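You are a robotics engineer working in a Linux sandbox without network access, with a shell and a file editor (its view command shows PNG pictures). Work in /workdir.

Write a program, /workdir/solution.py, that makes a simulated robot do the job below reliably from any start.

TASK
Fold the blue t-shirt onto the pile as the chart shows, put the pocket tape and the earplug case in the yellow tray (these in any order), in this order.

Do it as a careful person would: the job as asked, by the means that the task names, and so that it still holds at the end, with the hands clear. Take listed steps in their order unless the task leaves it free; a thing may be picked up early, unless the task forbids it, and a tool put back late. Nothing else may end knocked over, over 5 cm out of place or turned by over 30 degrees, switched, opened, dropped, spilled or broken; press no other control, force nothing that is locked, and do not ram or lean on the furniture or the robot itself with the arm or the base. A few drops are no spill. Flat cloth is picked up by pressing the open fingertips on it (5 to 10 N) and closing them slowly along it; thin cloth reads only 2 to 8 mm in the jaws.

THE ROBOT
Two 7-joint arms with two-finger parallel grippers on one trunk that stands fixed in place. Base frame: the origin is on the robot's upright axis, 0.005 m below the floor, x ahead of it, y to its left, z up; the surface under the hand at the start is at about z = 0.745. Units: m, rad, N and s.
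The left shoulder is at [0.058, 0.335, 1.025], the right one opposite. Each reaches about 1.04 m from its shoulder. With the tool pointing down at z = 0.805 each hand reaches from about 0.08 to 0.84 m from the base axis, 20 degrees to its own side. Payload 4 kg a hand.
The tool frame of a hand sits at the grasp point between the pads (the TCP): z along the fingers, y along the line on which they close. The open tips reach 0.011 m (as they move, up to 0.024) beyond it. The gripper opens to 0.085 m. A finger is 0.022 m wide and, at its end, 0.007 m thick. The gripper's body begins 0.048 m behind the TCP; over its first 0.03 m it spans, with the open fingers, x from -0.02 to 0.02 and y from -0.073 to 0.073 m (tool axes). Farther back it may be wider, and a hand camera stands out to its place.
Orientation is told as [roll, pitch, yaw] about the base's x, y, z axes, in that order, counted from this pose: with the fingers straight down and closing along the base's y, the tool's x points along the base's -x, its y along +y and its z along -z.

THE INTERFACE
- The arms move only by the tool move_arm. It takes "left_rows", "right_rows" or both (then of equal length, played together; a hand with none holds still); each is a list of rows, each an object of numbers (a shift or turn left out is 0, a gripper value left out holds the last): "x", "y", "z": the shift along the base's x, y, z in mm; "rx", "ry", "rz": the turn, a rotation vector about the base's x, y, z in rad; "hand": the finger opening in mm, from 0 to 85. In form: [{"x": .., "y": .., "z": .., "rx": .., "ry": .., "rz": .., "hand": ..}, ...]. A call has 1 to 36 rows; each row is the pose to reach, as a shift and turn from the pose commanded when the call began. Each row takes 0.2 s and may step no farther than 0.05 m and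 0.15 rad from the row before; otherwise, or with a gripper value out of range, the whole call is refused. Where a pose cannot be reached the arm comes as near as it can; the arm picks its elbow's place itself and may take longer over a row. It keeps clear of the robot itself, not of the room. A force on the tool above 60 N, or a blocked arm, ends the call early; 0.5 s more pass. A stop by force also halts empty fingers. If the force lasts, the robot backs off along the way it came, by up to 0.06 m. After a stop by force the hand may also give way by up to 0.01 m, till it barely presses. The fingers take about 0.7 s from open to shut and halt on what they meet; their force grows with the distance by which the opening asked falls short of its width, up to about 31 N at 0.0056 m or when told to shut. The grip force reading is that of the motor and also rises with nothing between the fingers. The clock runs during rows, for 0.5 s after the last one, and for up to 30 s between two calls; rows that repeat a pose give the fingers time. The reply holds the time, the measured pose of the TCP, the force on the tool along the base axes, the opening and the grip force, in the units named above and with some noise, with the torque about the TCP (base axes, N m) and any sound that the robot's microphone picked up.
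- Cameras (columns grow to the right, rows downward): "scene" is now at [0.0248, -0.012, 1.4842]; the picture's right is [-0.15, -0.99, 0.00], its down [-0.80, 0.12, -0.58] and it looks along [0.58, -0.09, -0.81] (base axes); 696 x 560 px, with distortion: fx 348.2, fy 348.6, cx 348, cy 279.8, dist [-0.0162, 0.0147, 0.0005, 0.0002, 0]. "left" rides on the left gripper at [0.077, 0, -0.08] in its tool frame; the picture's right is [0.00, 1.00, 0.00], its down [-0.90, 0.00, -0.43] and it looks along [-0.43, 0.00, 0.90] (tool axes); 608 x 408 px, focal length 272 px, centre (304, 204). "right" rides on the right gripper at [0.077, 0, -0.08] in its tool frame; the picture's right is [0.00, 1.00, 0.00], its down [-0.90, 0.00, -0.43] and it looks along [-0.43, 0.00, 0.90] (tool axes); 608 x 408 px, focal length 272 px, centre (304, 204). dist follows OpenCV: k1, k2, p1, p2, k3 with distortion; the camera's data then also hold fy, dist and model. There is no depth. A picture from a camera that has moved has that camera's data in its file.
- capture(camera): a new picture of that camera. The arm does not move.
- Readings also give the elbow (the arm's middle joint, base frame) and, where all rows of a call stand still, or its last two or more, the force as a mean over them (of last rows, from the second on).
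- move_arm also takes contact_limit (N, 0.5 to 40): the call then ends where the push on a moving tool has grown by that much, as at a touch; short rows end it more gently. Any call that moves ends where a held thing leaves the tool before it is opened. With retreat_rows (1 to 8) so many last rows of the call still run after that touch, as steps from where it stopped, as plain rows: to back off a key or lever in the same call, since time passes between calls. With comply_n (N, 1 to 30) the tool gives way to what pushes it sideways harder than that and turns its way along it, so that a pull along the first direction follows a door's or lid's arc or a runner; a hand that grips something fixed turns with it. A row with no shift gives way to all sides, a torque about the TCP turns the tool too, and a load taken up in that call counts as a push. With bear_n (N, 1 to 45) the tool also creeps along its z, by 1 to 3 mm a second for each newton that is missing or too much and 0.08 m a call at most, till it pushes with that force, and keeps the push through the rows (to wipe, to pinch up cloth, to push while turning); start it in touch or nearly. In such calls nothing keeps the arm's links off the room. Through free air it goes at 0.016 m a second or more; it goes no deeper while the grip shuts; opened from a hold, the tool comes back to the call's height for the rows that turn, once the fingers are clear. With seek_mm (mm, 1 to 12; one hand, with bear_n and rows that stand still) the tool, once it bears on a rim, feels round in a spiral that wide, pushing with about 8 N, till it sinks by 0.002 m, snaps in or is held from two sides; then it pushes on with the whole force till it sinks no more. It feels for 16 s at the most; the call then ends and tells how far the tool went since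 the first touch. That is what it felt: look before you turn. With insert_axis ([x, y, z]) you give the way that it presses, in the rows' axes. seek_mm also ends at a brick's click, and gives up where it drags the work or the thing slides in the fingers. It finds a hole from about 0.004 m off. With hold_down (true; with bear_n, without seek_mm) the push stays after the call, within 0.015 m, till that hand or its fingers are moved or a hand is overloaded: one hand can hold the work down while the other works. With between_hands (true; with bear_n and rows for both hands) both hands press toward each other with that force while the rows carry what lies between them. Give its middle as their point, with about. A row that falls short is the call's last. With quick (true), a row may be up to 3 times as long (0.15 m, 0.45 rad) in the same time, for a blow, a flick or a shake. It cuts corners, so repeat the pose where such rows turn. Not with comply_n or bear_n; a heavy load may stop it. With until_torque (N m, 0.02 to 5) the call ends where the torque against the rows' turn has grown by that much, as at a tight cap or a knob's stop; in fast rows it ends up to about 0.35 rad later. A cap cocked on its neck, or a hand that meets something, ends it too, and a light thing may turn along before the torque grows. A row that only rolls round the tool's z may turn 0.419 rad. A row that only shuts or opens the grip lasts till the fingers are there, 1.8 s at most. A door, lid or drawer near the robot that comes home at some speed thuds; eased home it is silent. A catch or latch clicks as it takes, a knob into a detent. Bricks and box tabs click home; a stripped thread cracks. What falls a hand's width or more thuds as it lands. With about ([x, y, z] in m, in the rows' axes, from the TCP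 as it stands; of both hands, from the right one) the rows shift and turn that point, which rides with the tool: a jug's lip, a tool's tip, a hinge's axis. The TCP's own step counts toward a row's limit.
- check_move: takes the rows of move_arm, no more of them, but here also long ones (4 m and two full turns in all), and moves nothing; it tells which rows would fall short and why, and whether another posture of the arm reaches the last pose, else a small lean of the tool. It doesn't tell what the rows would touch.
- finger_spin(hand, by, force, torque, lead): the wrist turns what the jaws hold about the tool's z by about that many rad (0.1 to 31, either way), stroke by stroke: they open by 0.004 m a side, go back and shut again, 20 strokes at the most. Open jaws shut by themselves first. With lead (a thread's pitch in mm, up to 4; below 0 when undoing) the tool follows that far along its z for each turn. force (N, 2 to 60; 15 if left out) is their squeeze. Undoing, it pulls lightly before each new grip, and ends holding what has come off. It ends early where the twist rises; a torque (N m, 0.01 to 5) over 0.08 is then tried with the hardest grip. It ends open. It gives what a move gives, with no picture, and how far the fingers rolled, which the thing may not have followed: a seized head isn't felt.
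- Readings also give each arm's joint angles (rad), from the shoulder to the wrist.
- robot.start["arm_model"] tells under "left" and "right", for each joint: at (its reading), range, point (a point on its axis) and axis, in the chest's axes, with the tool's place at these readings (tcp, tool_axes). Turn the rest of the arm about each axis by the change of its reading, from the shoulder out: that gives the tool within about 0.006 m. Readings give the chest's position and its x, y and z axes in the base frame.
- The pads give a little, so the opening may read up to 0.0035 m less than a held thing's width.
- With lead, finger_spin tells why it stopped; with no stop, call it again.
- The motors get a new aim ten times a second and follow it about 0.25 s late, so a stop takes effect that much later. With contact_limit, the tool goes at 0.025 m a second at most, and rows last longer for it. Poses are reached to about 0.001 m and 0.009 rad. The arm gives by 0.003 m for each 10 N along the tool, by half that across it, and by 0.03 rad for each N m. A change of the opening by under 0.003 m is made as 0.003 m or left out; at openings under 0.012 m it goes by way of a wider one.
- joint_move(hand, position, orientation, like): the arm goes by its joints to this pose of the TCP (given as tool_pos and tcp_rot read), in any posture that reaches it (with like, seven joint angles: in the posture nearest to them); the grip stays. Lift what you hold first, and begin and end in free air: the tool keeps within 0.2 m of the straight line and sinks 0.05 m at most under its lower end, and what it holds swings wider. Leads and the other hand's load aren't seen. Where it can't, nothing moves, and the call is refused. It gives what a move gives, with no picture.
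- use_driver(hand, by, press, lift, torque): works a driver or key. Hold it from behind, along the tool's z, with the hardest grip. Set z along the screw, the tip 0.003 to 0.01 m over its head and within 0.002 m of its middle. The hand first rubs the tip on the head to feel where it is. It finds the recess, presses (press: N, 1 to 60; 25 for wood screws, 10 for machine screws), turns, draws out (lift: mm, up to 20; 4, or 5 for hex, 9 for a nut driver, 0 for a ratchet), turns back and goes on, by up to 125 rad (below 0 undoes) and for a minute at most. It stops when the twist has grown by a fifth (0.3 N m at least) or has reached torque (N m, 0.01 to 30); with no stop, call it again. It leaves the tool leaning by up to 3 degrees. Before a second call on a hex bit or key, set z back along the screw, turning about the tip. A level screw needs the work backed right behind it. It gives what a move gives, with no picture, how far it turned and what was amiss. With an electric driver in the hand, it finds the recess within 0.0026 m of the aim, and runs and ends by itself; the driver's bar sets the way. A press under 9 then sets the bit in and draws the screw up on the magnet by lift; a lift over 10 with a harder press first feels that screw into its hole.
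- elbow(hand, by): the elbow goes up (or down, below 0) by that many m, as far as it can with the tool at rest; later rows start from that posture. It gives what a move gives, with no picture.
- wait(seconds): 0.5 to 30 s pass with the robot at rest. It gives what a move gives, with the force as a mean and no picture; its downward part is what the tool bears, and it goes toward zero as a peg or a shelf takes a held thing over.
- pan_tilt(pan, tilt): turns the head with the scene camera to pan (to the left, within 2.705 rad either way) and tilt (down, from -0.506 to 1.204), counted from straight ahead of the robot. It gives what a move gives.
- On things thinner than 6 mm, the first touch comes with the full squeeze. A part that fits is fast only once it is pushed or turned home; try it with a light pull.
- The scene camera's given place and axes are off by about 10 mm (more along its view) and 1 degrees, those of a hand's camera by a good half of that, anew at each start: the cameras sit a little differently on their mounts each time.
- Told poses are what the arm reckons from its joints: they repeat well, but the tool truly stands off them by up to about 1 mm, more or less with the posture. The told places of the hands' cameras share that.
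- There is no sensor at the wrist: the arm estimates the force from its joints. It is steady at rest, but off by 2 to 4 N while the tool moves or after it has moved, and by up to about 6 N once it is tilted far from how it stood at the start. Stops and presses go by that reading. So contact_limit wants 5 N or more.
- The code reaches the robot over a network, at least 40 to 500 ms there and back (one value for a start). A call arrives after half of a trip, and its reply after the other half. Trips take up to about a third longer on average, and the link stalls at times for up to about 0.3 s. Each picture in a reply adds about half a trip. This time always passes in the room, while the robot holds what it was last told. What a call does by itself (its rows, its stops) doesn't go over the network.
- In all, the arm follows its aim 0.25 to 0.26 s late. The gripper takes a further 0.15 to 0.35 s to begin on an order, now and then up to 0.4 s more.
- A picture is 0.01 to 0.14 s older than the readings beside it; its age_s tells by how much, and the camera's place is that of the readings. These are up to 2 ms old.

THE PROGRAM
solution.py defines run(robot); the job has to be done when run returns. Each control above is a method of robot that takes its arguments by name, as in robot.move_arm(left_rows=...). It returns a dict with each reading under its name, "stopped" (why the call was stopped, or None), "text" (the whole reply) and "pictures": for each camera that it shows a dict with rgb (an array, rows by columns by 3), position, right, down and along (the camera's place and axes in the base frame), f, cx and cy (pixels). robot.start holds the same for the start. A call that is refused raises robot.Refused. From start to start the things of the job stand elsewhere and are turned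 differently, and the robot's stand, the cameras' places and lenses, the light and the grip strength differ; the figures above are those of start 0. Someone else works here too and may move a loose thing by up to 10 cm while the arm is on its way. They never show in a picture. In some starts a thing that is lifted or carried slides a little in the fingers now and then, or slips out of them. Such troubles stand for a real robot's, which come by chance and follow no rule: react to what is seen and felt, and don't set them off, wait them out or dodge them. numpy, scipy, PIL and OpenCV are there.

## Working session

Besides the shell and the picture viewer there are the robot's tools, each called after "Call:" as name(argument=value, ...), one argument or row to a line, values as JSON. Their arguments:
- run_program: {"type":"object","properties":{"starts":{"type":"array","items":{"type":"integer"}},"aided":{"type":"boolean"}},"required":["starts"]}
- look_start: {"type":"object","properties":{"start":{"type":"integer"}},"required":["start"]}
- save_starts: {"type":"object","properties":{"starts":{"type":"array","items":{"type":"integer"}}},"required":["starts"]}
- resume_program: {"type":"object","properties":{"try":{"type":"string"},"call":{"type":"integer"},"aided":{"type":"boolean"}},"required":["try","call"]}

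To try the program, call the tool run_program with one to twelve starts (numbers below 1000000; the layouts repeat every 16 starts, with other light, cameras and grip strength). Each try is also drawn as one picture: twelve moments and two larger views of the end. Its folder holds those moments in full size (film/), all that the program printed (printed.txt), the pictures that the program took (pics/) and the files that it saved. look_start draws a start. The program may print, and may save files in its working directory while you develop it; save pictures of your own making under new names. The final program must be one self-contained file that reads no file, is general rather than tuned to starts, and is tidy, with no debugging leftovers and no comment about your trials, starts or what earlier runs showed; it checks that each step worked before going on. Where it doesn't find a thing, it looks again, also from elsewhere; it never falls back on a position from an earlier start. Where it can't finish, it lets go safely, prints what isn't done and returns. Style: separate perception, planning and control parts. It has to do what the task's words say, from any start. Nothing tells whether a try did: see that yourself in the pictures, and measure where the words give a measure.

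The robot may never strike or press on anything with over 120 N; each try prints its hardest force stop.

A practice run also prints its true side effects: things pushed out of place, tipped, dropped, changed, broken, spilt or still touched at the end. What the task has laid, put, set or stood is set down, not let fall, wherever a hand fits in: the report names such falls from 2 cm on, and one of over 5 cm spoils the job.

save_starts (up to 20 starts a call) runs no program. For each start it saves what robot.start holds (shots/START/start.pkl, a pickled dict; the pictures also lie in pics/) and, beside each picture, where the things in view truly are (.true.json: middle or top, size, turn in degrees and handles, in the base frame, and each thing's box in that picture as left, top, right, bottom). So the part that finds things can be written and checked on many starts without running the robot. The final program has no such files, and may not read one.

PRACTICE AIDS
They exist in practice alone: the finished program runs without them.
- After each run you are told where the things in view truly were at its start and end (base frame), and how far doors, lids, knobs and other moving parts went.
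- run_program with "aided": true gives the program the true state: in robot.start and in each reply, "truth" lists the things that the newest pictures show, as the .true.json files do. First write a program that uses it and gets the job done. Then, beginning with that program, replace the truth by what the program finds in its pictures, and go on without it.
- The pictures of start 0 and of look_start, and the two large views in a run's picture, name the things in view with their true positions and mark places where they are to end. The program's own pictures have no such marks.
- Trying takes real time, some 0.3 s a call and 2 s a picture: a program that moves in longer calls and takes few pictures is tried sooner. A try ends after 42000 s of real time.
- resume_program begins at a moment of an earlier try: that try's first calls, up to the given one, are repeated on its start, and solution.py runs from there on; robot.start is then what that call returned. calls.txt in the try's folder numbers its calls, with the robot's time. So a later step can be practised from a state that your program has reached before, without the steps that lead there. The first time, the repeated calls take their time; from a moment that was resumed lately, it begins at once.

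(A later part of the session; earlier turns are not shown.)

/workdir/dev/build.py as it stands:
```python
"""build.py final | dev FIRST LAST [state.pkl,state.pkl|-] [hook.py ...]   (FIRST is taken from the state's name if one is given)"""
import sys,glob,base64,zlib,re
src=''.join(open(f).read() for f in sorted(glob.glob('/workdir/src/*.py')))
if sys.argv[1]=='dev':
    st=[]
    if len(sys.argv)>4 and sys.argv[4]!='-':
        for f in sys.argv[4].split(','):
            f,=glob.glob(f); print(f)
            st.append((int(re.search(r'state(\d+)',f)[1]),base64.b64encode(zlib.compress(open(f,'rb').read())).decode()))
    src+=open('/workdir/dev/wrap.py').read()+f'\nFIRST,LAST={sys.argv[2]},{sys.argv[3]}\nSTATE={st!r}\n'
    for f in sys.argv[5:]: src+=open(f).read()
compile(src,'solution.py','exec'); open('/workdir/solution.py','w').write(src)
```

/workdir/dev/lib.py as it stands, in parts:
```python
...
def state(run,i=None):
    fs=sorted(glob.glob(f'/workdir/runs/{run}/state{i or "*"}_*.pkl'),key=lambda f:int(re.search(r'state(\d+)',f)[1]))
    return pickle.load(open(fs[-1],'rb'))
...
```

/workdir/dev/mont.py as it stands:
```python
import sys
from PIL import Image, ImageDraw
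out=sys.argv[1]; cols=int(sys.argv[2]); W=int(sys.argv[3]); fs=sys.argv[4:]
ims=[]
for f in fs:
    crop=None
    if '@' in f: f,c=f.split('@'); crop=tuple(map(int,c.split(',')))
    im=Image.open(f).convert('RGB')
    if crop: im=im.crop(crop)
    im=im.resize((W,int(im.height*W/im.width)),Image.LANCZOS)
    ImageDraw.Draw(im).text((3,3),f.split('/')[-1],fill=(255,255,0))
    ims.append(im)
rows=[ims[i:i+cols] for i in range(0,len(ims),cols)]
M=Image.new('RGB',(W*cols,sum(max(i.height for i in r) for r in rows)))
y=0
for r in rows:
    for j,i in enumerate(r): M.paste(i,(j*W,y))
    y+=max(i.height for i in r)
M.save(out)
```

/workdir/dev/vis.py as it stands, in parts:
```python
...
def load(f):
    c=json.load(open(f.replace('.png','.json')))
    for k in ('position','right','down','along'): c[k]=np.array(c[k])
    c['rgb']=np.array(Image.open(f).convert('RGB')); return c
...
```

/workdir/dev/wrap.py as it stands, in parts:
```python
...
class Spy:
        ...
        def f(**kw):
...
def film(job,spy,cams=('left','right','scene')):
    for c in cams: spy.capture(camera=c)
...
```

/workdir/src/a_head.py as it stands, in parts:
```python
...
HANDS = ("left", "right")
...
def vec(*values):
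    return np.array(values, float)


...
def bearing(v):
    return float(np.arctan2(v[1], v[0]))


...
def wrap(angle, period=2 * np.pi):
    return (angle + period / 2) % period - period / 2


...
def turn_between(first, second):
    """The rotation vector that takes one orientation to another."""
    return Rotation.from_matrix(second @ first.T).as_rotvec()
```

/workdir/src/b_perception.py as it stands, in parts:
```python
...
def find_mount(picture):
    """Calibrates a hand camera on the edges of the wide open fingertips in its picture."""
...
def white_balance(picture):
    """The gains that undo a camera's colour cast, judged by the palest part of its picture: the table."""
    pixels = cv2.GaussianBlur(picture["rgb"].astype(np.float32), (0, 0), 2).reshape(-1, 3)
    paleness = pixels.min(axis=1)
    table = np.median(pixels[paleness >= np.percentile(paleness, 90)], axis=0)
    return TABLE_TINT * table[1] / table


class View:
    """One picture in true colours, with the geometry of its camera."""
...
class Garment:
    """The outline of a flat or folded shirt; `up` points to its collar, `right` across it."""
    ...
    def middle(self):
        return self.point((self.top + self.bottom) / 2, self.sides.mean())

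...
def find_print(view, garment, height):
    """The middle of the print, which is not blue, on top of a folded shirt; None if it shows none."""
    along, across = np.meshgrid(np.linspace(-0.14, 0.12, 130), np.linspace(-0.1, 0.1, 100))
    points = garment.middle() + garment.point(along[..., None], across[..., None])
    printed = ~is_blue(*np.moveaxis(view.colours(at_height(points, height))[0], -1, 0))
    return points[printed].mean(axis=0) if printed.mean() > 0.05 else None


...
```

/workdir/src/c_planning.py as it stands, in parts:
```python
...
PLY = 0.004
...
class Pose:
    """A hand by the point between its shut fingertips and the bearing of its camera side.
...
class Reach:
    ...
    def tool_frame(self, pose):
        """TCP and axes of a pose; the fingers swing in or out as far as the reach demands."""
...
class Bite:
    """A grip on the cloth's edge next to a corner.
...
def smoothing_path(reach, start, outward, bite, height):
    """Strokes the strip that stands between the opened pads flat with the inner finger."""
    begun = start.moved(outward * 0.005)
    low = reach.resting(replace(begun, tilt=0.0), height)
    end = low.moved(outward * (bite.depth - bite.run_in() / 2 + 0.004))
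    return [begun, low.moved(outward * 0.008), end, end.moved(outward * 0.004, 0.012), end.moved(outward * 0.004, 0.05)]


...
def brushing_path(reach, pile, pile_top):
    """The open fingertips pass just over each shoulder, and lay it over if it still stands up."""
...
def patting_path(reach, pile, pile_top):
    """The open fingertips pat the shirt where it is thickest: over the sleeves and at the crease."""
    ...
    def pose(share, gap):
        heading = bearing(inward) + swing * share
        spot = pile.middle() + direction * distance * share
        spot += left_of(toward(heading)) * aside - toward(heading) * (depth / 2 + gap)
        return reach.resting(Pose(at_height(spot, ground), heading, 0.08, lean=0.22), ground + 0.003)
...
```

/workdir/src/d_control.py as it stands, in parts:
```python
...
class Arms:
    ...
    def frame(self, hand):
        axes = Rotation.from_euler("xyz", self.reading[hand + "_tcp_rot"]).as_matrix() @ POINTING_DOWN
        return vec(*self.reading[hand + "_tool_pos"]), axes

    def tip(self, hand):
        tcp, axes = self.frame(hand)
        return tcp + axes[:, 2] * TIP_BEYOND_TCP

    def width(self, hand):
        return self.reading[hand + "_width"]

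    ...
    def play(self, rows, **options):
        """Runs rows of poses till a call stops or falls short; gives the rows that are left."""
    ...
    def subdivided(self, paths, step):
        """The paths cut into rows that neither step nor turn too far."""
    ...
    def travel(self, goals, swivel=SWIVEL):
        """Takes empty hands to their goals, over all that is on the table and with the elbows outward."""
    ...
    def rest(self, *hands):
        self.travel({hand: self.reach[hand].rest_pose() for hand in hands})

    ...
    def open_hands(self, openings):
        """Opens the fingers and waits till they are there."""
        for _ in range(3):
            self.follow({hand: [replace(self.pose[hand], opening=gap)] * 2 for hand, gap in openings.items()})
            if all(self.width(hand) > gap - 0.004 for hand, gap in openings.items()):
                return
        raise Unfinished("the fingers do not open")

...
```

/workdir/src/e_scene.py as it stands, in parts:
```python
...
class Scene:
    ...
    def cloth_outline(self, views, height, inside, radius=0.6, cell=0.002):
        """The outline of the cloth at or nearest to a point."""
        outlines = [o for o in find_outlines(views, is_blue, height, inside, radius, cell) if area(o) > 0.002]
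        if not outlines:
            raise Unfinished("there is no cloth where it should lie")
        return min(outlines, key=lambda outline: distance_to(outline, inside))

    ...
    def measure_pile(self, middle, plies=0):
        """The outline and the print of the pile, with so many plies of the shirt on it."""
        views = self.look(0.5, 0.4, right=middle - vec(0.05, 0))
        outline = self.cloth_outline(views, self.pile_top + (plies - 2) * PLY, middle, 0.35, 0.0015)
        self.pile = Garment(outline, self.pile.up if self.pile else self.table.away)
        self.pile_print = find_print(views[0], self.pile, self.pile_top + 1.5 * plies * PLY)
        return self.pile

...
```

View /tmp/a.png

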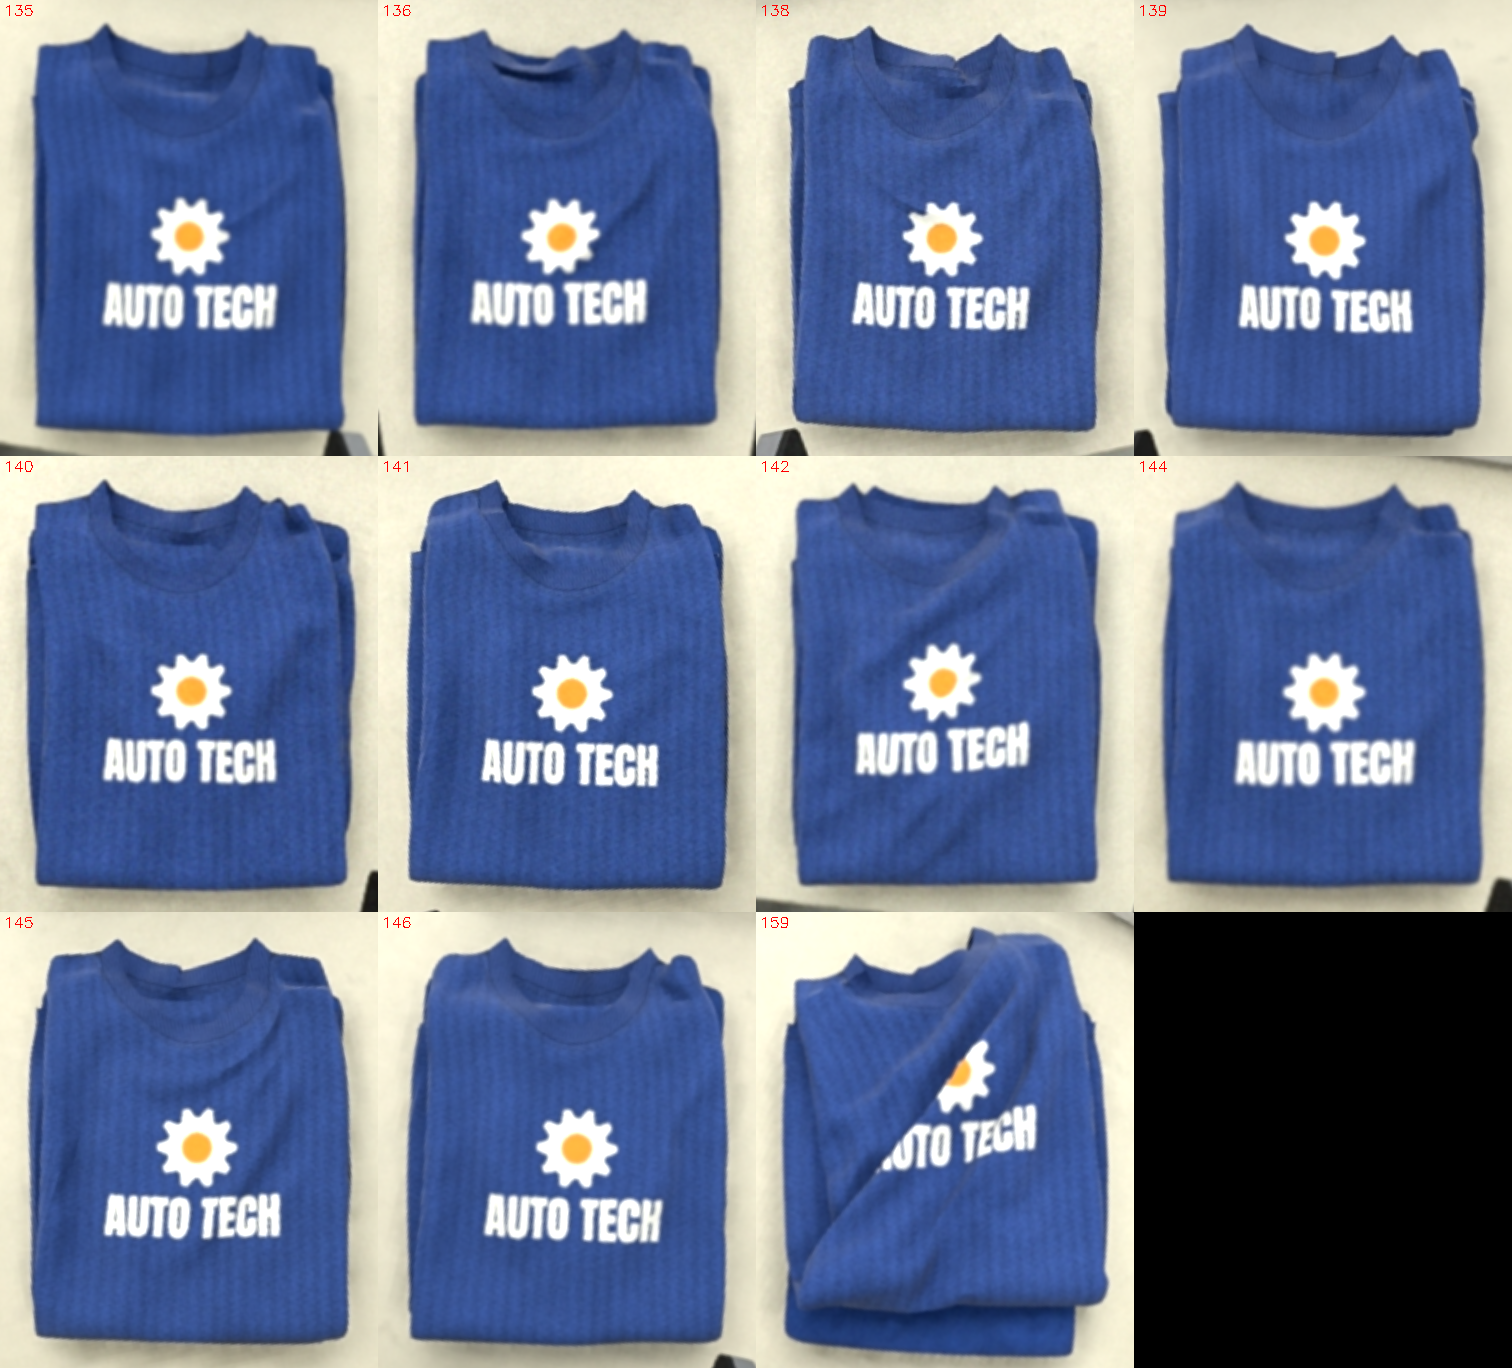

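```bash
cd /workdir && sed -n 150,204p runs/070_start159/calls.txt | awk '{printf "%s %s %.1f | ", $1,$4,$2-p; p=$2} END{print ""}'; ls runs/070_start159/pics/*.png | tr '\n' ' ' | sed 's#runs/070_start159/pics/##g'; echo; cat dev/wrap.py; cat dev/h_rel2.py
```

```text
150 move_arm 311.9 | 151 move_arm 1.4 | 152 move_arm 1.3 | 153 move_arm 6.1 | 154 move_arm 4.4 | 155 joint_move 5.9 | 156 capture 0.2 | 157 move_arm 5.1 | 158 move_arm 4.9 | 159 joint_move 4.8 | 160 move_arm 5.2 | 161 joint_move 2.0 | 162 move_arm 1.2 | 163 capture 0.2 | 164 capture 0.4 | 165 move_arm 1.6 | 166 move_arm 1.4 | 167 move_arm 1.4 | 168 move_arm 5.6 | 169 move_arm 1.1 | 170 move_arm 1.8 | 171 move_arm 8.7 | 172 move_arm 2.1 | 173 move_arm 1.6 | 174 move_arm 2.9 | 175 move_arm 6.1 | 176 joint_move 5.6 | 177 move_arm 4.2 | 178 move_arm 7.9 | 179 move_arm 5.4 | 180 move_arm 2.6 | 181 move_arm 1.9 | 182 move_arm 7.9 | 183 move_arm 8.0 | 184 move_arm 8.0 | 185 move_arm 2.3 | 186 capture 0.2 | 187 move_arm 1.3 | 188 move_arm 1.1 | 189 capture 0.3 | 190 move_arm 3.3 | 191 joint_move 7.3 | 192 move_arm 1.1 | 193 move_arm 4.0 | 194 move_arm 3.7 | 195 move_arm 4.2 | 196 capture 0.2 | 197 move_arm 3.8 | 198 move_arm 1.2 | 199 move_arm 4.1 | 200 move_arm 4.6 | 201 move_arm 4.1 | 202 capture 0.2 | 203 move_arm 3.8 | 204 move_arm 1.2 | 
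000_left.png 000_right.png 000_scene.png 005_scene.png 007_right.png 017_left.png 018_right.png 020_left.png 021_right.png 024_right.png 031_right.png 035_left.png 038_left.png 040_left.png 042_left.png 052_left.png 055_left.png 058_left.png 069_left.png 071_left.png 075_left.png 084_left.png 088_left.png 089_right.png 102_left.png 103_right.png 107_left.png 108_right.png 116_left.png 117_right.png 120_left.png 121_right.png 126_left.png 127_right.png 141_left.png 142_right.png 149_left.png 150_right.png 156_left.png 157_right.png 167_left.png 168_right.png 174_left.png 175_right.png 180_right.png 189_right.png 199_left.png 200_right.png 226_right.png 229_right.png 237_right.png 243_right.png 250_right.png 253_left.png 255_left.png 257_left.png 266_left.png 268_left.png 270_left.png 272_left.png 274_left.png 278_left.png 286_left.png 288_left.png 290_left.png 292_left.png 296_left.png 303_left.png 305_left.png 307_left.png 

# ---------------- development wrapper ----------------
import pickle, time, traceback, base64, zlib, os
np.set_printoptions(precision=3, suppress=True, linewidth=200)
class Spy:
    def __init__(s, robot):
        s._r=robot; s.start=robot.start; s.Refused=robot.Refused; s.n=0; s.t0=time.time(); s.truth={}; s.log=open('log.txt','w'); s.k=0; s.tag=''
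    def say(s,*a): print(*a,file=s.log,flush=True)
    def __getattr__(s,name):
        def f(**kw):
            try: r=getattr(s._r,name)(**kw)
            except Exception as e: s.say('REFUSED',name,e); raise
            s.n+=1
            for t in r.get('truth',[]):
                if 'centre' in t: s.truth[t['name']+(str(t['foot_top_z'][0]>s.ground+0.01) if t['name'].startswith('folded') else '')]=t
            if name=='capture':
                s.say(f'{s.n} capture',kw['camera'])
                p=r['pictures'][kw['camera']]
                cv2.imwrite(f"v{s.n:03d}_{s.tag}_{kw['camera']}.jpg",p['rgb'][...,::-1],[1,97])
                pickle.dump({k:v for k,v in p.items() if k!='rgb'},open(f"v{s.n:03d}.pkl",'wb'))
            else:
                odd=[l for l in r['text'].split('\n') if not l.startswith(('left_','right_','time','chest','head','left joints','right joints','truth'))]
                s.say(f"{s.n} {name} t={r['time']} real={time.time()-s.t0:.0f}",{k:(len(v) if k.endswith('rows') else v) for k,v in kw.items() if k not in('position','orientation','like')},*odd)
                for h in HANDS:
                    if h+'_rows' in kw or kw.get('hand')==h: s.say('     ',h[0],r[h+'_tool_pos'],'F',r[h+'_force'],'w',r[h+'_width'],'g',r[h+'_grip_force'],'q',np.round(r[h+'_joint angles'],1))
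            return r
        return f
class Job:
    def __init__(s,robot):
        s.arms=Arms(robot); s.scene=Scene(s.arms); s.tray=TrayWork(s.arms,s.scene); s.work=ShirtWork(s.arms,s.scene)
    def end(s): s.arms.rest(*HANDS)
    def steps(s):
        w=s.work
        return [s.scene.survey,s.tray.make_room,w.fold_near_side,w.fold_far_side,w.fold_hem_up,w.draw_pile_near,w.turn_onto_pile,w.push_pile_back,s.tray.fill_tray,s.end]
    def __getstate__(s): return {k:v for k,v in s.__dict__.items() if k!='steps'}
def describe(job,spy):
    sc=job.scene
    for k in ('shirt','pile'):
        g=getattr(sc,k,None)
        if g is not None: spy.say(f'  seen {k}: middle',g.middle(),f'dir {np.degrees(bearing(g.up)):.1f} L {g.length:.3f} W {g.width:.3f} neckoff {g.neck()-g.sides.mean():.3f}')
    spy.say('  ground',sc.ground,sc.pile_top,sc.table)
    for k,t in spy.truth.items(): spy.say('  true',k,{a:b for a,b in t.items() if a not in('name','box')})
def film(job,spy,cams=('left','right','scene')):
    for c in cams: spy.capture(camera=c)
def run(robot):
    spy=Spy(robot); spy.ground=0.74
    if STATE:
        rd=spy.wait(seconds=0.5)
        first,job=min(((i,pickle.loads(zlib.decompress(base64.b64decode(s)))) for i,s in STATE),key=lambda x:sum(np.linalg.norm(x[1].arms.reach[h].tool_frame(x[1].arms.pose[h])[0]-rd[h+'_tool_pos']) for h in HANDS))
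        job.arms.robot=spy; job.arms.reading=rd; spy.ground=job.scene.ground
    else: job=Job(spy); first=FIRST
    hook(job,spy)
    steps=job.steps()
    for i,step in list(enumerate(steps))[first:LAST]:
        spy.tag=f's{i}'; spy.say('=== STEP',i,step.__name__)
        try: step(); after(job,spy,i)
        except Exception as e:
            spy.say(traceback.format_exc()); print('FAILED in',step.__name__,repr(e)); film(job,spy); describe(job,spy); break
        spy.ground=job.scene.ground; describe(job,spy)
        job.arms.robot=None; rd=job.arms.reading; job.arms.reading=None
        pickle.dump(job,open(f'state{i+1}_call{spy.n}.pkl','wb')); job.arms.robot=spy; job.arms.reading=rd
    print('real',round(time.time()-spy.t0))
def after(job,spy,i): pass
def hook(job,spy): pass
import sys,types
if __name__ not in sys.modules or getattr(sys.modules[__name__],'Job',None) is not Job:
    pass
_m=types.ModuleType('sol'); sys.modules['sol']=_m
for _k,_v in list(globals().items()):
    if isinstance(_v,(type,types.FunctionType)) and _v.__module__==__name__: _v.__module__='sol'; setattr(_m,_k,_v)
def run(robot):
    spy=Spy(robot); spy.ground=0.74; spy.tag='r'
    job=pickle.loads(zlib.decompress(base64.b64decode(STATE[0][1])))
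    arms=job.arms; arms.robot=spy; arms.reading=spy.wait(seconds=0.5); pile=job.scene.pile; top=job.scene.pile_top
    for h in HANDS:
        hd,tilt,lean=Rotation.from_matrix(arms.frame(h)[1]@np.diag([1.0,-1,-1])).as_euler('ZXY')

        arms.pose[h]=Pose(arms.tip(h),hd,0.0,lean=-lean if h=='right' else 0.0)
    outward={'left':unit(pile.point(1,-0.12)),'right':unit(pile.point(1,0.12))}
    bite=Bite(None,None,None,0.104,4)
    loc=lambda p:np.round(np.column_stack([(np.array(p)[:,:2]-pile.middle())@np.column_stack([pile.up,pile.right]),np.array(p)[:,2]-top])*1e3).astype(int).tolist()
    def report(name):
        t=spy.truth['blue t-shirt']; print(name,'tip',loc([arms.tip('right')]),'F',arms.reading['right_force'],'mid',loc([t['centre']]),'neck',loc([t['neck']]),'corners',loc(t['corners']))
    pass
    arms.open_hands(dict.fromkeys(HANDS,GAP))
    paths={h:release_variant(arms.reach[h],arms.pose[h],outward[h],bite,top) for h in HANDS}
    rows=arms.subdivided(paths,STEP)
    for i in range(0,len(rows),SPLIT):
        arms.play(rows[i:i+SPLIT])
    if PAT: job.work.pat_flat()
    else: arms.rest('left')
    g=job.scene.measure_pile(pile.middle(),4); report('end'); print('tips',loc([at_height(farthest(g.outline,pile.up+s*0.25*pile.right),top) for s in (-1,1)]))
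```

```bash
cd /workdir && cat > dev/mkstate.py <<'EOF'
"""mkstate.py RUN PILEPIC out.pkl : a job state for resuming an unaided try at its release"""
exec(open('/workdir/dev/lib.py').read())
def pic(f):
    p=json.load(open(f[:-4]+'.json')); p['rgb']=np.array(Image.open(f).convert('RGB')); return p
d=f'/workdir/runs/{sys.argv[1]}/pics/'
job=state('055_start79',6); a,s=job.arms,job.scene
a.mount={h:find_mount(pic(d+f'000_{h}.png')) for h in HANDS}; a.gains={c:white_balance(pic(d+f'000_{c}.png')) for c in HANDS+('scene',)}
p=pic(d+sys.argv[2]+'_right.png'); dz=s.pile_top-s.ground; s.ground=p['position'][2]-0.5; s.pile_top=s.ground+dz
v=View(p,a.gains['right'],a.mount['right']); mid=vec(*p['position'][:2])+vec(0.05,0)
s.pile=Garment(s.cloth_outline([v],s.pile_top-2*PLY,mid,0.35,0.0015),vec(1,0)); s.pile_print=find_print(v,s.pile,s.pile_top)
print(s.ground,dz,s.pile.middle(),np.degrees(bearing(s.pile.up)),s.pile.length,s.pile.width)
pickle.dump(job,open(sys.argv[3],'wb'))
EOF
mkdir -p st && python3 dev/mkstate.py 070_start159 189 st/state6_159.pkl && cat > dev/h_rel3.py <<'EOF'
def run(robot):
    spy=Spy(robot); spy.ground=0.74; spy.tag='r'
    job=pickle.loads(zlib.decompress(base64.b64decode(STATE[0][1])))
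    arms=job.arms; arms.robot=spy; arms.reading=spy.wait(seconds=0.5); pile=job.scene.pile; top=job.scene.pile_top
    for h in HANDS:
        axes=arms.frame(h)[1]
        hd,tilt,lean=Rotation.from_matrix(axes@np.diag([1.0,-1,-1])).as_euler('ZXY')
        cands=[Pose(arms.tip(h),hd+a,0.0,lean=b) for a in np.arange(-0.2,0.2,0.02) for b in np.arange(-0.3,0.3,0.04)]
        arms.pose[h]=min(cands,key=lambda p:np.linalg.norm(turn_between(arms.reach[h].tool_frame(p)[1],axes))+0.05*abs(p.lean))
        print(h,'heading-pile %.0f'%np.degrees(wrap(hd-bearing(pile.up))),'tilt %.2f lean %.2f'%(tilt,-lean),arms.pose[h],'z axis in pile frame',axes[:2,2]@np.column_stack([pile.up,pile.right]),'w',arms.width(h))
    bite=Bite(None,None,None,0.115,4)
    loc=lambda p:np.round(np.column_stack([(np.array(p)[:,:2]-pile.middle())@np.column_stack([pile.up,pile.right]),np.array(p)[:,2]-top])*1e3).astype(int).tolist()
    def report(name,cams=('right','left')):
        spy.tag=name; film(job,spy,cams)
        t=spy.truth['blue t-shirt']; print(name,'tip',loc([arms.tip('right')]),'w',arms.width('right'),'F',arms.reading['right_force'],'mid',loc([t['centre']]),'neck',loc([t['neck']]),'corners',loc(t['corners']))
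    experiment(job,arms,pile,top,bite,report)
EOF
cat > dev/h_x.py <<'EOF'
def experiment(job,arms,pile,top,bite,report):
    report('held')
    arms.open_hands(dict.fromkeys(HANDS,0.04)); report('open')
    paths={h:smoothing_path(arms.reach[h],arms.pose[h],pile.up,bite,top+7*PLY) for h in HANDS}
    rows=arms.subdivided(paths,0.02)
    for i in range(0,len(rows),3):
        arms.play(rows[i:i+3]); report(f'stroke{i}')
    arms.rest('left'); job.scene.measure_pile(pile.middle(),4); report('end',())
EOF
python3 dev/build.py dev 6 7 st/state6_159.pkl dev/h_rel3.py dev/h_x.py
```

```text
0.7475 0.03689999999999993 [ 0.537 -0.355] 21.772396214971284 0.3531809925348216 0.27135417036100346
st/state6_159.pkl
```

Call:
resume_program(
  try="070_start159",
  call=172,
  aided=true,
)

```text
start 159: the program ran to its end; ended at 409 s after 22 calls; force stops 0; side effects: ww pile was pushed out of place; ww tray was pushed out of place; picture: runs/071_start159/film.png
truly, at the start (base frame, m): blue t-shirt middle [0.719, -0.238, 0.751], its own corners (two of the hem, then the upper outer ends) [[0.982, -0.596, 0.751], [0.485, -0.615, 0.751], [0.351, -0.07, 0.75], [1.074, -0.042, 0.75]], the middle of its top edge [0.707, 0.075, 0.751], 100% lying open; pocket tape middle [0.35, 0.121, 0.762], turned -78.0 degrees; yellow tray top [0.508, 0.179, 0.753], turned -88.0 degrees; earplug case middle [0.445, 0.286, 0.759], turned 16.0 degrees; yellow tray middle [0.508, 0.179, 0.764], turned -88.0 degrees
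truly, at the end (base frame, m): blue t-shirt middle [0.529, -0.365, 0.8], its own corners (two of the hem, then the upper outer ends) [[0.625, -0.257, 0.797], [0.664, -0.396, 0.802], [0.524, -0.292, 0.807], [0.611, -0.396, 0.8]], the middle of its top edge [0.686, -0.277, 0.79], 28% lying open; pocket tape middle [0.67, 0.299, 0.762], turned -88.0 degrees; yellow tray top [0.816, 0.321, 0.753], turned -88.0 degrees; earplug case middle [0.668, 0.36, 0.759], turned 92.0 degrees; folded t-shirt middle [0.539, -0.352, 0.778], turned -68.0 degrees; folded t-shirt middle [0.554, -0.357, 0.758], turned -70.0 degrees
left heading-pile 90 tilt -0.04 lean -0.10 Pose(tip=array([ 0.569, -0.214,  0.812]), heading=np.float64(1.9539881325483353), opening=0.0, lean=np.float64(0.01999999999999985), tilt=0.0) z axis in pile frame [0.044 0.1  ] w 0.008
right heading-pile 110 tilt 0.00 lean 0.04 Pose(tip=array([ 0.642, -0.401,  0.814]), heading=np.float64(2.3015926535897933), opening=0.0, lean=np.float64(0.01999999999999985), tilt=0.0) z axis in pile frame [-0.013 -0.036] w 0.0101
held tip [[81, 82, 30]] w 0.0101 F [-3.2, 2.5, 2.4] mid [[-20, 8, 19]] neck [[52, -7, 51]] corners [[82, -145, 24], [-181, -118, 8], [-158, 156, 25], [107, 119, 28]]
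open tip [[81, 82, 29]] w 0.0401 F [0.4, 0.5, -0.6] mid [[-18, 7, 19]] neck [[71, -10, 37]] corners [[100, -142, 34], [-181, -118, 21], [-158, 156, 24], [124, 105, 43]]
stroke0 tip [[111, 83, 27]] w 0.0401 F [-0.7, 0.7, -1.1] mid [[-15, 6, 17]] neck [[93, -8, 27]] corners [[118, -144, 5], [-181, -118, 9], [-157, 156, 22], [137, 115, 19]]
stroke3 tip [[166, 81, 25]] w 0.0401 F [-0.6, -0.5, -0.8] mid [[-11, 7, 16]] neck [[167, -17, 6]] corners [[154, -139, 19], [-180, -118, 10], [-153, 157, 12], [172, 96, 24]]
stroke6 tip [[190, 83, 57]] w 0.0401 F [-0.1, 0.9, -0.3] mid [[-12, 6, 16]] neck [[167, -17, 6]] corners [[154, -139, 19], [-181, -118, 10], [-153, 157, 11], [173, 97, 26]]
stroke9 tip [[189, 82, 75]] w 0.0401 F [0.5, -1.1, -0.2] mid [[-12, 6, 16]] neck [[167, -17, 6]] corners [[154, -139, 19], [-181, -118, 10], [-153, 157, 11], [173, 97, 26]]
end tip [[-74, -29, 337]] w 0.0851 F [-0.3, -0.2, -1.5] mid [[-12, 6, 16]] neck [[167, -17, 6]] corners [[154, -139, 19], [-181, -118, 10], [-153, 157, 11], [173, 97, 26]]
```

```bash
cd /workdir && cat > dev/h_x.py <<'EOF'
def experiment(job,arms,pile,top,bite,report):
    for h in HANDS: arms.pose[h]=replace(arms.pose[h],opening=arms.width(h))
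    report('begin')
    start,*path=brushing_path(arms.reach['right'],pile,top)
    arms.pose['right']=replace(start,tip=arms.tip('right'))
    rows=arms.subdivided({'right':path},0.012)
    for i in range(0,len(rows),5):
        arms.play(rows[i:i+5]); report(f'brush{i}',('right',))
    job.scene.measure_pile(pile.middle(),4); report('end',())
EOF
python3 dev/build.py dev 6 7 st/state6_159.pkl dev/h_rel3.py dev/h_x.py
```

```text
st/state6_159.pkl
```

Call:
resume_program(
  try="070_start159",
  call=177,
  aided=true,
)

```text
start 159: the program ran to its end; ended at 430 s after 29 calls; force stops 0; side effects: ww pile was pushed out of place; ww tray was pushed out of place; picture: runs/072_start159/film.png
truly, at the start (base frame, m): blue t-shirt middle [0.719, -0.238, 0.751], its own corners (two of the hem, then the upper outer ends) [[0.982, -0.596, 0.751], [0.485, -0.615, 0.751], [0.351, -0.07, 0.75], [1.074, -0.042, 0.75]], the middle of its top edge [0.707, 0.075, 0.751], 100% lying open; pocket tape middle [0.35, 0.121, 0.762], turned -78.0 degrees; yellow tray top [0.508, 0.179, 0.753], turned -88.0 degrees; earplug case middle [0.445, 0.286, 0.759], turned 16.0 degrees; yellow tray middle [0.508, 0.179, 0.764], turned -88.0 degrees
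truly, at the end (base frame, m): blue t-shirt middle [0.529, -0.365, 0.8], its own corners (two of the hem, then the upper outer ends) [[0.625, -0.257, 0.797], [0.663, -0.398, 0.804], [0.524, -0.293, 0.807], [0.61, -0.397, 0.8]], the middle of its top edge [0.686, -0.28, 0.79], 28% lying open; pocket tape middle [0.67, 0.299, 0.762], turned -88.0 degrees; yellow tray top [0.816, 0.321, 0.753], turned -88.0 degrees; earplug case middle [0.668, 0.36, 0.759], turned 92.0 degrees; folded t-shirt middle [0.539, -0.352, 0.778], turned -68.0 degrees; folded t-shirt middle [0.554, -0.357, 0.758], turned -70.0 degrees
g=np.float64(0.3835926535897931), opening=0.0, lean=np.float64(0.01999999999999985), tilt=0.0) z axis in pile frame [0. 0.] w 0.05
begin tip [[60, -71, 74]] w 0.05 F [0.5, 0.0, 0.5] mid [[-12, 6, 16]] neck [[166, -14, 6]] corners [[153, -140, 19], [-181, -118, 9], [-155, 156, 10], [175, 92, 17]]
brush0 tip [[70, -70, 32]] w 0.05 F [-0.3, 1.0, -1.1] mid [[-12, 6, 16]] neck [[166, -14, 6]] corners [[153, -140, 19], [-181, -118, 9], [-155, 156, 10], [175, 92, 17]]
brush5 tip [[119, -70, 31]] w 0.05 F [1.4, 0.7, 0.6] mid [[-12, 6, 16]] neck [[166, -14, 6]] corners [[153, -140, 19], [-181, -118, 9], [-155, 156, 10], [175, 92, 17]]
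brush10 tip [[179, -70, 22]] w 0.05 F [0.2, -0.3, 0.6] mid [[-12, 6, 16]] neck [[166, -14, 6]] corners [[153, -140, 19], [-181, -118, 9], [-155, 156, 10], [175, 92, 17]]
brush15 tip [[198, -70, 62]] w 0.05 F [-0.7, -1.2, -1.9] mid [[-12, 6, 16]] neck [[166, -14, 6]] corners [[153, -140, 19], [-181, -118, 9], [-155, 156, 10], [175, 92, 17]]
brush20 tip [[167, -37, 71]] w 0.05 F [0.7, 0.3, -0.6] mid [[-12, 6, 16]] neck [[166, -14, 6]] corners [[153, -140, 19], [-181, -118, 9], [-155, 156, 10], [175, 92, 17]]
brush25 tip [[126, 4, 72]] w 0.05 F [-0.1, 0.6, -2.2] mid [[-12, 6, 16]] neck [[166, -14, 6]] corners [[153, -140, 19], [-181, -118, 9], [-155, 156, 10], [175, 92, 17]]
brush30 tip [[84, 45, 72]] w 0.05 F [0.6, -0.2, 0.5] mid [[-12, 6, 16]] neck [[166, -14, 6]] corners [[153, -140, 19], [-181, -118, 9], [-155, 156, 10], [175, 92, 17]]
brush35 tip [[60, 70, 51]] w 0.05 F [1.5, 0.0, -0.6] mid [[-12, 6, 16]] neck [[166, -14, 6]] corners [[153, -140, 19], [-181, -118, 9], [-155, 156, 10], [175, 92, 17]]
brush40 tip [[90, 70, 32]] w 0.05 F [-1.4, -1.9, 0.0] mid [[-12, 6, 16]] neck [[166, -14, 6]] corners [[153, -140, 19], [-181, -118, 9], [-155, 156, 10], [175, 92, 17]]
brush45 tip [[144, 70, 28]] w 0.05 F [-0.1, -1.2, -0.8] mid [[-12, 6, 16]] neck [[166, -14, 6]] corners [[153, -140, 19], [-181, -118, 9], [-155, 156, 10], [174, 92, 9]]
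brush50 tip [[192, 70, 30]] w 0.05 F [-0.9, -0.4, -0.3] mid [[-12, 6, 16]] neck [[166, -14, 6]] corners [[153, -140, 19], [-181, -118, 9], [-155, 156, 10], [175, 93, 13]]
brush55 tip [[200, 70, 72]] w 0.05 F [0.6, -0.2, -1.3] mid [[-12, 6, 16]] neck [[166, -14, 6]] corners [[153, -140, 19], [-181, -118, 9], [-155, 156, 10], [175, 93, 13]]
end tip [[-74, -29, 338]] w 0.0851 F [0.0, 1.3, -3.6] mid [[-12, 6, 16]] neck [[166, -14, 6]] corners [[153, -140, 19], [-181, -118, 9], [-155, 156, 10], [175, 93, 13]]
```

```bash
cd /workdir && cat > dev/h_x.py <<'EOF'
def experiment(job,arms,pile,top,bite,report):
    for h in HANDS: arms.pose[h]=replace(arms.pose[h],opening=arms.width(h))
    report('begin')
    start,*path=patting_path(arms.reach['right'],pile,top)
    arms.travel({'right':start})
    rows=arms.subdivided({'right':path},0.012)
    for i in range(0,len(rows),36):
        arms.play(rows[i:i+36]); report(f'pat{i}',('right',))
    job.scene.measure_pile(pile.middle(),4); report('end',())
EOF
python3 dev/build.py dev 6 7 st/state6_159.pkl dev/h_rel3.py dev/h_x.py; ls runs/070_start159/film; sed -n 168,190p runs/070_start159/calls.txt | tr '\n' '|'; echo; head -3 runs/072_start159/calls.txt;  sed -n 168,180p runs/072_start159/calls.txt | tr '\n' '|'
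```

```text
st/state6_159.pkl
00_0s.png
01_22s.png
02_53s.png
03_84s.png
04_112s.png
05_141s.png
06_188s.png
07_240s.png
08_306s.png
09_389s.png
10_492s.png
11_597s.png
168 365.0 s move_arm|169 366.1 s move_arm|170 367.9 s move_arm|171 376.6 s move_arm|172 378.7 s move_arm|173 380.3 s move_arm|174 383.2 s move_arm|175 389.3 s move_arm|176 394.9 s joint_move|177 399.1 s move_arm|178 407.0 s move_arm|179 412.4 s move_arm|180 415.0 s move_arm|181 416.9 s move_arm|182 424.8 s move_arm|183 432.8 s move_arm|184 440.8 s move_arm|185 443.1 s move_arm|186 443.3 s capture|187 444.6 s move_arm|188 445.7 s move_arm|189 446.0 s capture|190 449.3 s move_arm|
1 8.0 s joint_move
2 15.7 s joint_move
3 16.0 s capture
168 365.0 s move_arm|169 366.1 s move_arm|170 367.9 s move_arm|171 376.6 s move_arm|172 379.2 s move_arm|173 380.8 s move_arm|174 383.6 s move_arm|175 389.0 s move_arm|176 394.6 s joint_move|177 398.9 s move_arm|178 400.2 s wait|179 400.4 s capture|180 400.8 s capture|
```

Call:
resume_program(
  try="070_start159",
  call=179,
  aided=true,
)

```text
start 159: the program ran to its end; ended at 447 s after 13 calls; force stops 0; side effects: ww pile was pushed out of place; ww tray was pushed out of place; picture: runs/073_start159/film.png
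truly, at the start (base frame, m): blue t-shirt middle [0.719, -0.238, 0.751], its own corners (two of the hem, then the upper outer ends) [[0.982, -0.596, 0.751], [0.485, -0.615, 0.751], [0.351, -0.07, 0.75], [1.074, -0.042, 0.75]], the middle of its top edge [0.707, 0.075, 0.751], 100% lying open; pocket tape middle [0.35, 0.121, 0.762], turned -78.0 degrees; yellow tray top [0.508, 0.179, 0.753], turned -88.0 degrees; earplug case middle [0.445, 0.286, 0.759], turned 16.0 degrees; yellow tray middle [0.508, 0.179, 0.764], turned -88.0 degrees
truly, at the end (base frame, m): blue t-shirt middle [0.528, -0.365, 0.799], its own corners (two of the hem, then the upper outer ends) [[0.625, -0.257, 0.797], [0.663, -0.399, 0.804], [0.524, -0.292, 0.805], [0.609, -0.397, 0.8]], the middle of its top edge [0.686, -0.28, 0.79], 28% lying open; pocket tape middle [0.67, 0.299, 0.762], turned -88.0 degrees; yellow tray top [0.816, 0.321, 0.753], turned -88.0 degrees; earplug case middle [0.668, 0.36, 0.759], turned 92.0 degrees; folded t-shirt middle [0.539, -0.352, 0.778], turned -68.0 degrees; folded t-shirt middle [0.554, -0.357, 0.758], turned -70.0 degrees
left heading-pile -22 tilt -0.00 lean -0.00 Pose(tip=array([0.39 , 0.53 , 1.045]), heading=np.float64(-0.0015846536004600568), opening=0.0, lean=np.float64(-0.02000000000000013), tilt=0.0) z axis in pile frame [-0.004  0.   ] w 0.0847
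right heading-pile -0 tilt 0.00 lean -0.00 Pose(tip=array([ 0.748, -0.345,  0.858]), heading=np.float64(0.37658665359079313), opening=0.0, lean=np.float64(-0.02000000000000013), tilt=0.0) z axis in pile frame [-0.003 -0.002] w 0.05
begin tip [[199, 69, 74]] w 0.05 F [0.1, 1.3, -1.0] mid [[-12, 6, 16]] neck [[166, -14, 6]] corners [[153, -140, 19], [-181, -118, 9], [-155, 156, 10], [175, 93, 14]]
pat0 tip [[-1, 50, 11]] w 0.0851 F [1.2, -0.2, -0.2] mid [[-13, 6, 16]] neck [[166, -14, 6]] corners [[153, -140, 19], [-181, -118, 9], [-155, 156, 10], [174, 94, 15]]
pat36 tip [[-60, -61, 41]] w 0.0851 F [1.8, 0.4, 0.0] mid [[-13, 6, 15]] neck [[166, -14, 6]] corners [[153, -140, 19], [-181, -118, 9], [-155, 156, 9], [174, 94, 15]]
pat72 tip [[-150, 70, 41]] w 0.0851 F [-2.0, 0.1, -2.0] mid [[-13, 6, 15]] neck [[166, -14, 6]] corners [[153, -140, 19], [-181, -118, 10], [-155, 156, 7], [174, 94, 15]]
end tip [[-75, -30, 337]] w 0.0851 F [1.4, -0.4, -1.8] mid [[-13, 6, 15]] neck [[166, -14, 6]] corners [[153, -140, 19], [-181, -118, 10], [-155, 156, 7], [174, 94, 15]]
```

```bash
cd /workdir && python3 - <<'EOF'
import numpy as np
L=[[ (float(l.split()[1]),l.split()[3]) for l in open(f'runs/{r}_start159/calls.txt')] for r in ('070','071','072','073')]
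for i in range(1,186):
    d=[round(x[i][0]-x[i-1][0],1) if i<n else None for x,n in zip(L,(999,172,177,179))]
    v=[a for a in d if a is not None]
    if max(v)-min(v)>0.15 or i>166: print(i+1,L[0][i],d)
for s in (135,136,138,139,140,141,142,144,145,146,159):
    x=[(float(l.split()[1]),l.split()[3]) for l in open(f'runs/070_start{s}/calls.txt')]
    d=[round(x[i][0]-x[i-1][0],1) for i in range(1,len(x))]
    k=max(i for i in range(len(d)-2) if min(d[i:i+3])>7.5)
    print(s,[f'{a}{x[k-14+j+1][1][0]}' for j,a in enumerate(d[k-14:k+5])])
EOF
python3 dev/mont.py /tmp/a.png 2 760 runs/070_start159/film/09_389s.png runs/070_start159/pics/226_right.png $(ls runs/071_start159/v*held*.jpg) $(ls runs/071_start159/v*open*.jpg)
```

```text
158 (341.2, 'move_arm') [4.9, 5.2, 4.9, 4.9]
159 (346.0, 'joint_move') [4.8, 5.4, 4.8, 4.8]
165 (356.6, 'move_arm') [1.6, 1.8, 1.6, 1.6]
168 (365.0, 'move_arm') [5.6, 4.9, 5.6, 5.6]
169 (366.1, 'move_arm') [1.1, 1.3, 1.1, 1.1]
170 (367.9, 'move_arm') [1.8, 1.7, 1.8, 1.8]
171 (376.6, 'move_arm') [8.7, 8.7, 8.7, 8.7]
172 (378.7, 'move_arm') [2.1, 2.1, 2.6, 2.1]
173 (380.3, 'move_arm') [1.6, None, 1.6, 1.6]
174 (383.2, 'move_arm') [2.9, None, 2.8, 2.9]
175 (389.3, 'move_arm') [6.1, None, 5.4, 6.1]
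176 (394.9, 'joint_move') [5.6, None, 5.6, 5.6]
177 (399.1, 'move_arm') [4.2, None, 4.3, 4.0]
178 (407.0, 'move_arm') [7.9, None, None, 8.0]
179 (412.4, 'move_arm') [5.4, None, None, 5.3]
180 (415.0, 'move_arm') [2.6, None, None, None]
181 (416.9, 'move_arm') [1.9, None, None, None]
182 (424.8, 'move_arm') [7.9, None, None, None]
183 (432.8, 'move_arm') [8.0, None, None, None]
184 (440.8, 'move_arm') [8.0, None, None, None]
185 (443.1, 'move_arm') [2.3, None, None, None]
186 (443.3, 'capture') [0.2, None, None, None]
135 ['5.7m', '1.0m', '2.4m', '8.0m', '1.6m', '1.1m', '2.7m', '5.6m', '3.7m', '1.0m', '7.8m', '5.2m', '2.5m', '1.8m', '7.8m', '7.9m', '7.8m', '2.2m', '0.1c']
136 ['5.7m', '1.4m', '2.0m', '8.4m', '2.3m', '1.5m', '3.1m', '6.6m', '4.1m', '1.4m', '8.3m', '5.6m', '2.5m', '1.4m', '8.2m', '8.2m', '8.4m', '2.6m', '0.5c']
138 ['5.5m', '1.7m', '1.6m', '7.8m', '1.3m', '2.8m', '2.7m', '6.6m', '3.8m', '0.9m', '7.8m', '5.2m', '2.5m', '1.7m', '7.8m', '7.8m', '7.8m', '2.3m', '0.1c']
139 ['5.5m', '1.8m', '2.4m', '7.9m', '1.5m', '1.6m', '2.8m', '5.9m', '3.8m', '1.0m', '7.9m', '4.8m', '1.7m', '1.0m', '7.8m', '7.8m', '7.9m', '2.2m', '0.1c']
140 ['5.3m', '1.3m', '2.1m', '8.3m', '1.9m', '1.2m', '3.6m', '6.8m', '3.9m', '1.3m', '8.1m', '5.6m', '2.9m', '1.2m', '8.2m', '8.1m', '8.1m', '2.4m', '0.4c']
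141 ['1.2m', '5.5m', '1.2m', '1.6m', '7.8m', '1.2m', '1.7m', '3.5m', '6.8m', '3.6m', '7.8m', '5.2m', '2.4m', '1.7m', '7.8m', '7.8m', '7.8m', '2.4m', '0.0c']
142 ['1.3m', '5.1m', '1.1m', '1.7m', '8.1m', '1.6m', '1.6m', '2.8m', '6.0m', '3.7m', '7.9m', '5.3m', '2.7m', '1.9m', '7.9m', '7.9m', '7.9m', '2.3m', '0.2c']
144 ['1.5m', '5.8m', '1.2m', '1.9m', '8.1m', '1.9m', '1.7m', '3.6m', '6.0m', '4.2m', '8.0m', '5.4m', '2.7m', '1.4m', '8.8m', '8.0m', '8.1m', '2.5m', '0.3c']
145 ['5.5m', '1.1m', '1.6m', '7.9m', '1.4m', '2.3m', '3.4m', '6.6m', '3.9m', '1.0m', '7.9m', '5.2m', '2.4m', '1.1m', '7.9m', '7.8m', '8.6m', '2.2m', '0.2c']
146 ['5.6m', '1.8m', '1.8m', '8.0m', '1.7m', '1.6m', '2.7m', '5.6m', '3.3j', '3.9m', '7.8m', '5.3m', '1.9m', '1.1m', '7.9m', '8.0m', '7.9m', '2.2m', '0.2c']
159 ['5.6m', '1.1m', '1.8m', '8.7m', '2.1m', '1.6m', '2.9m', '6.1m', '5.6j', '4.2m', '7.9m', '5.4m', '2.6m', '1.9m', '7.9m', '8.0m', '8.0m', '2.3m', '0.2c']
```

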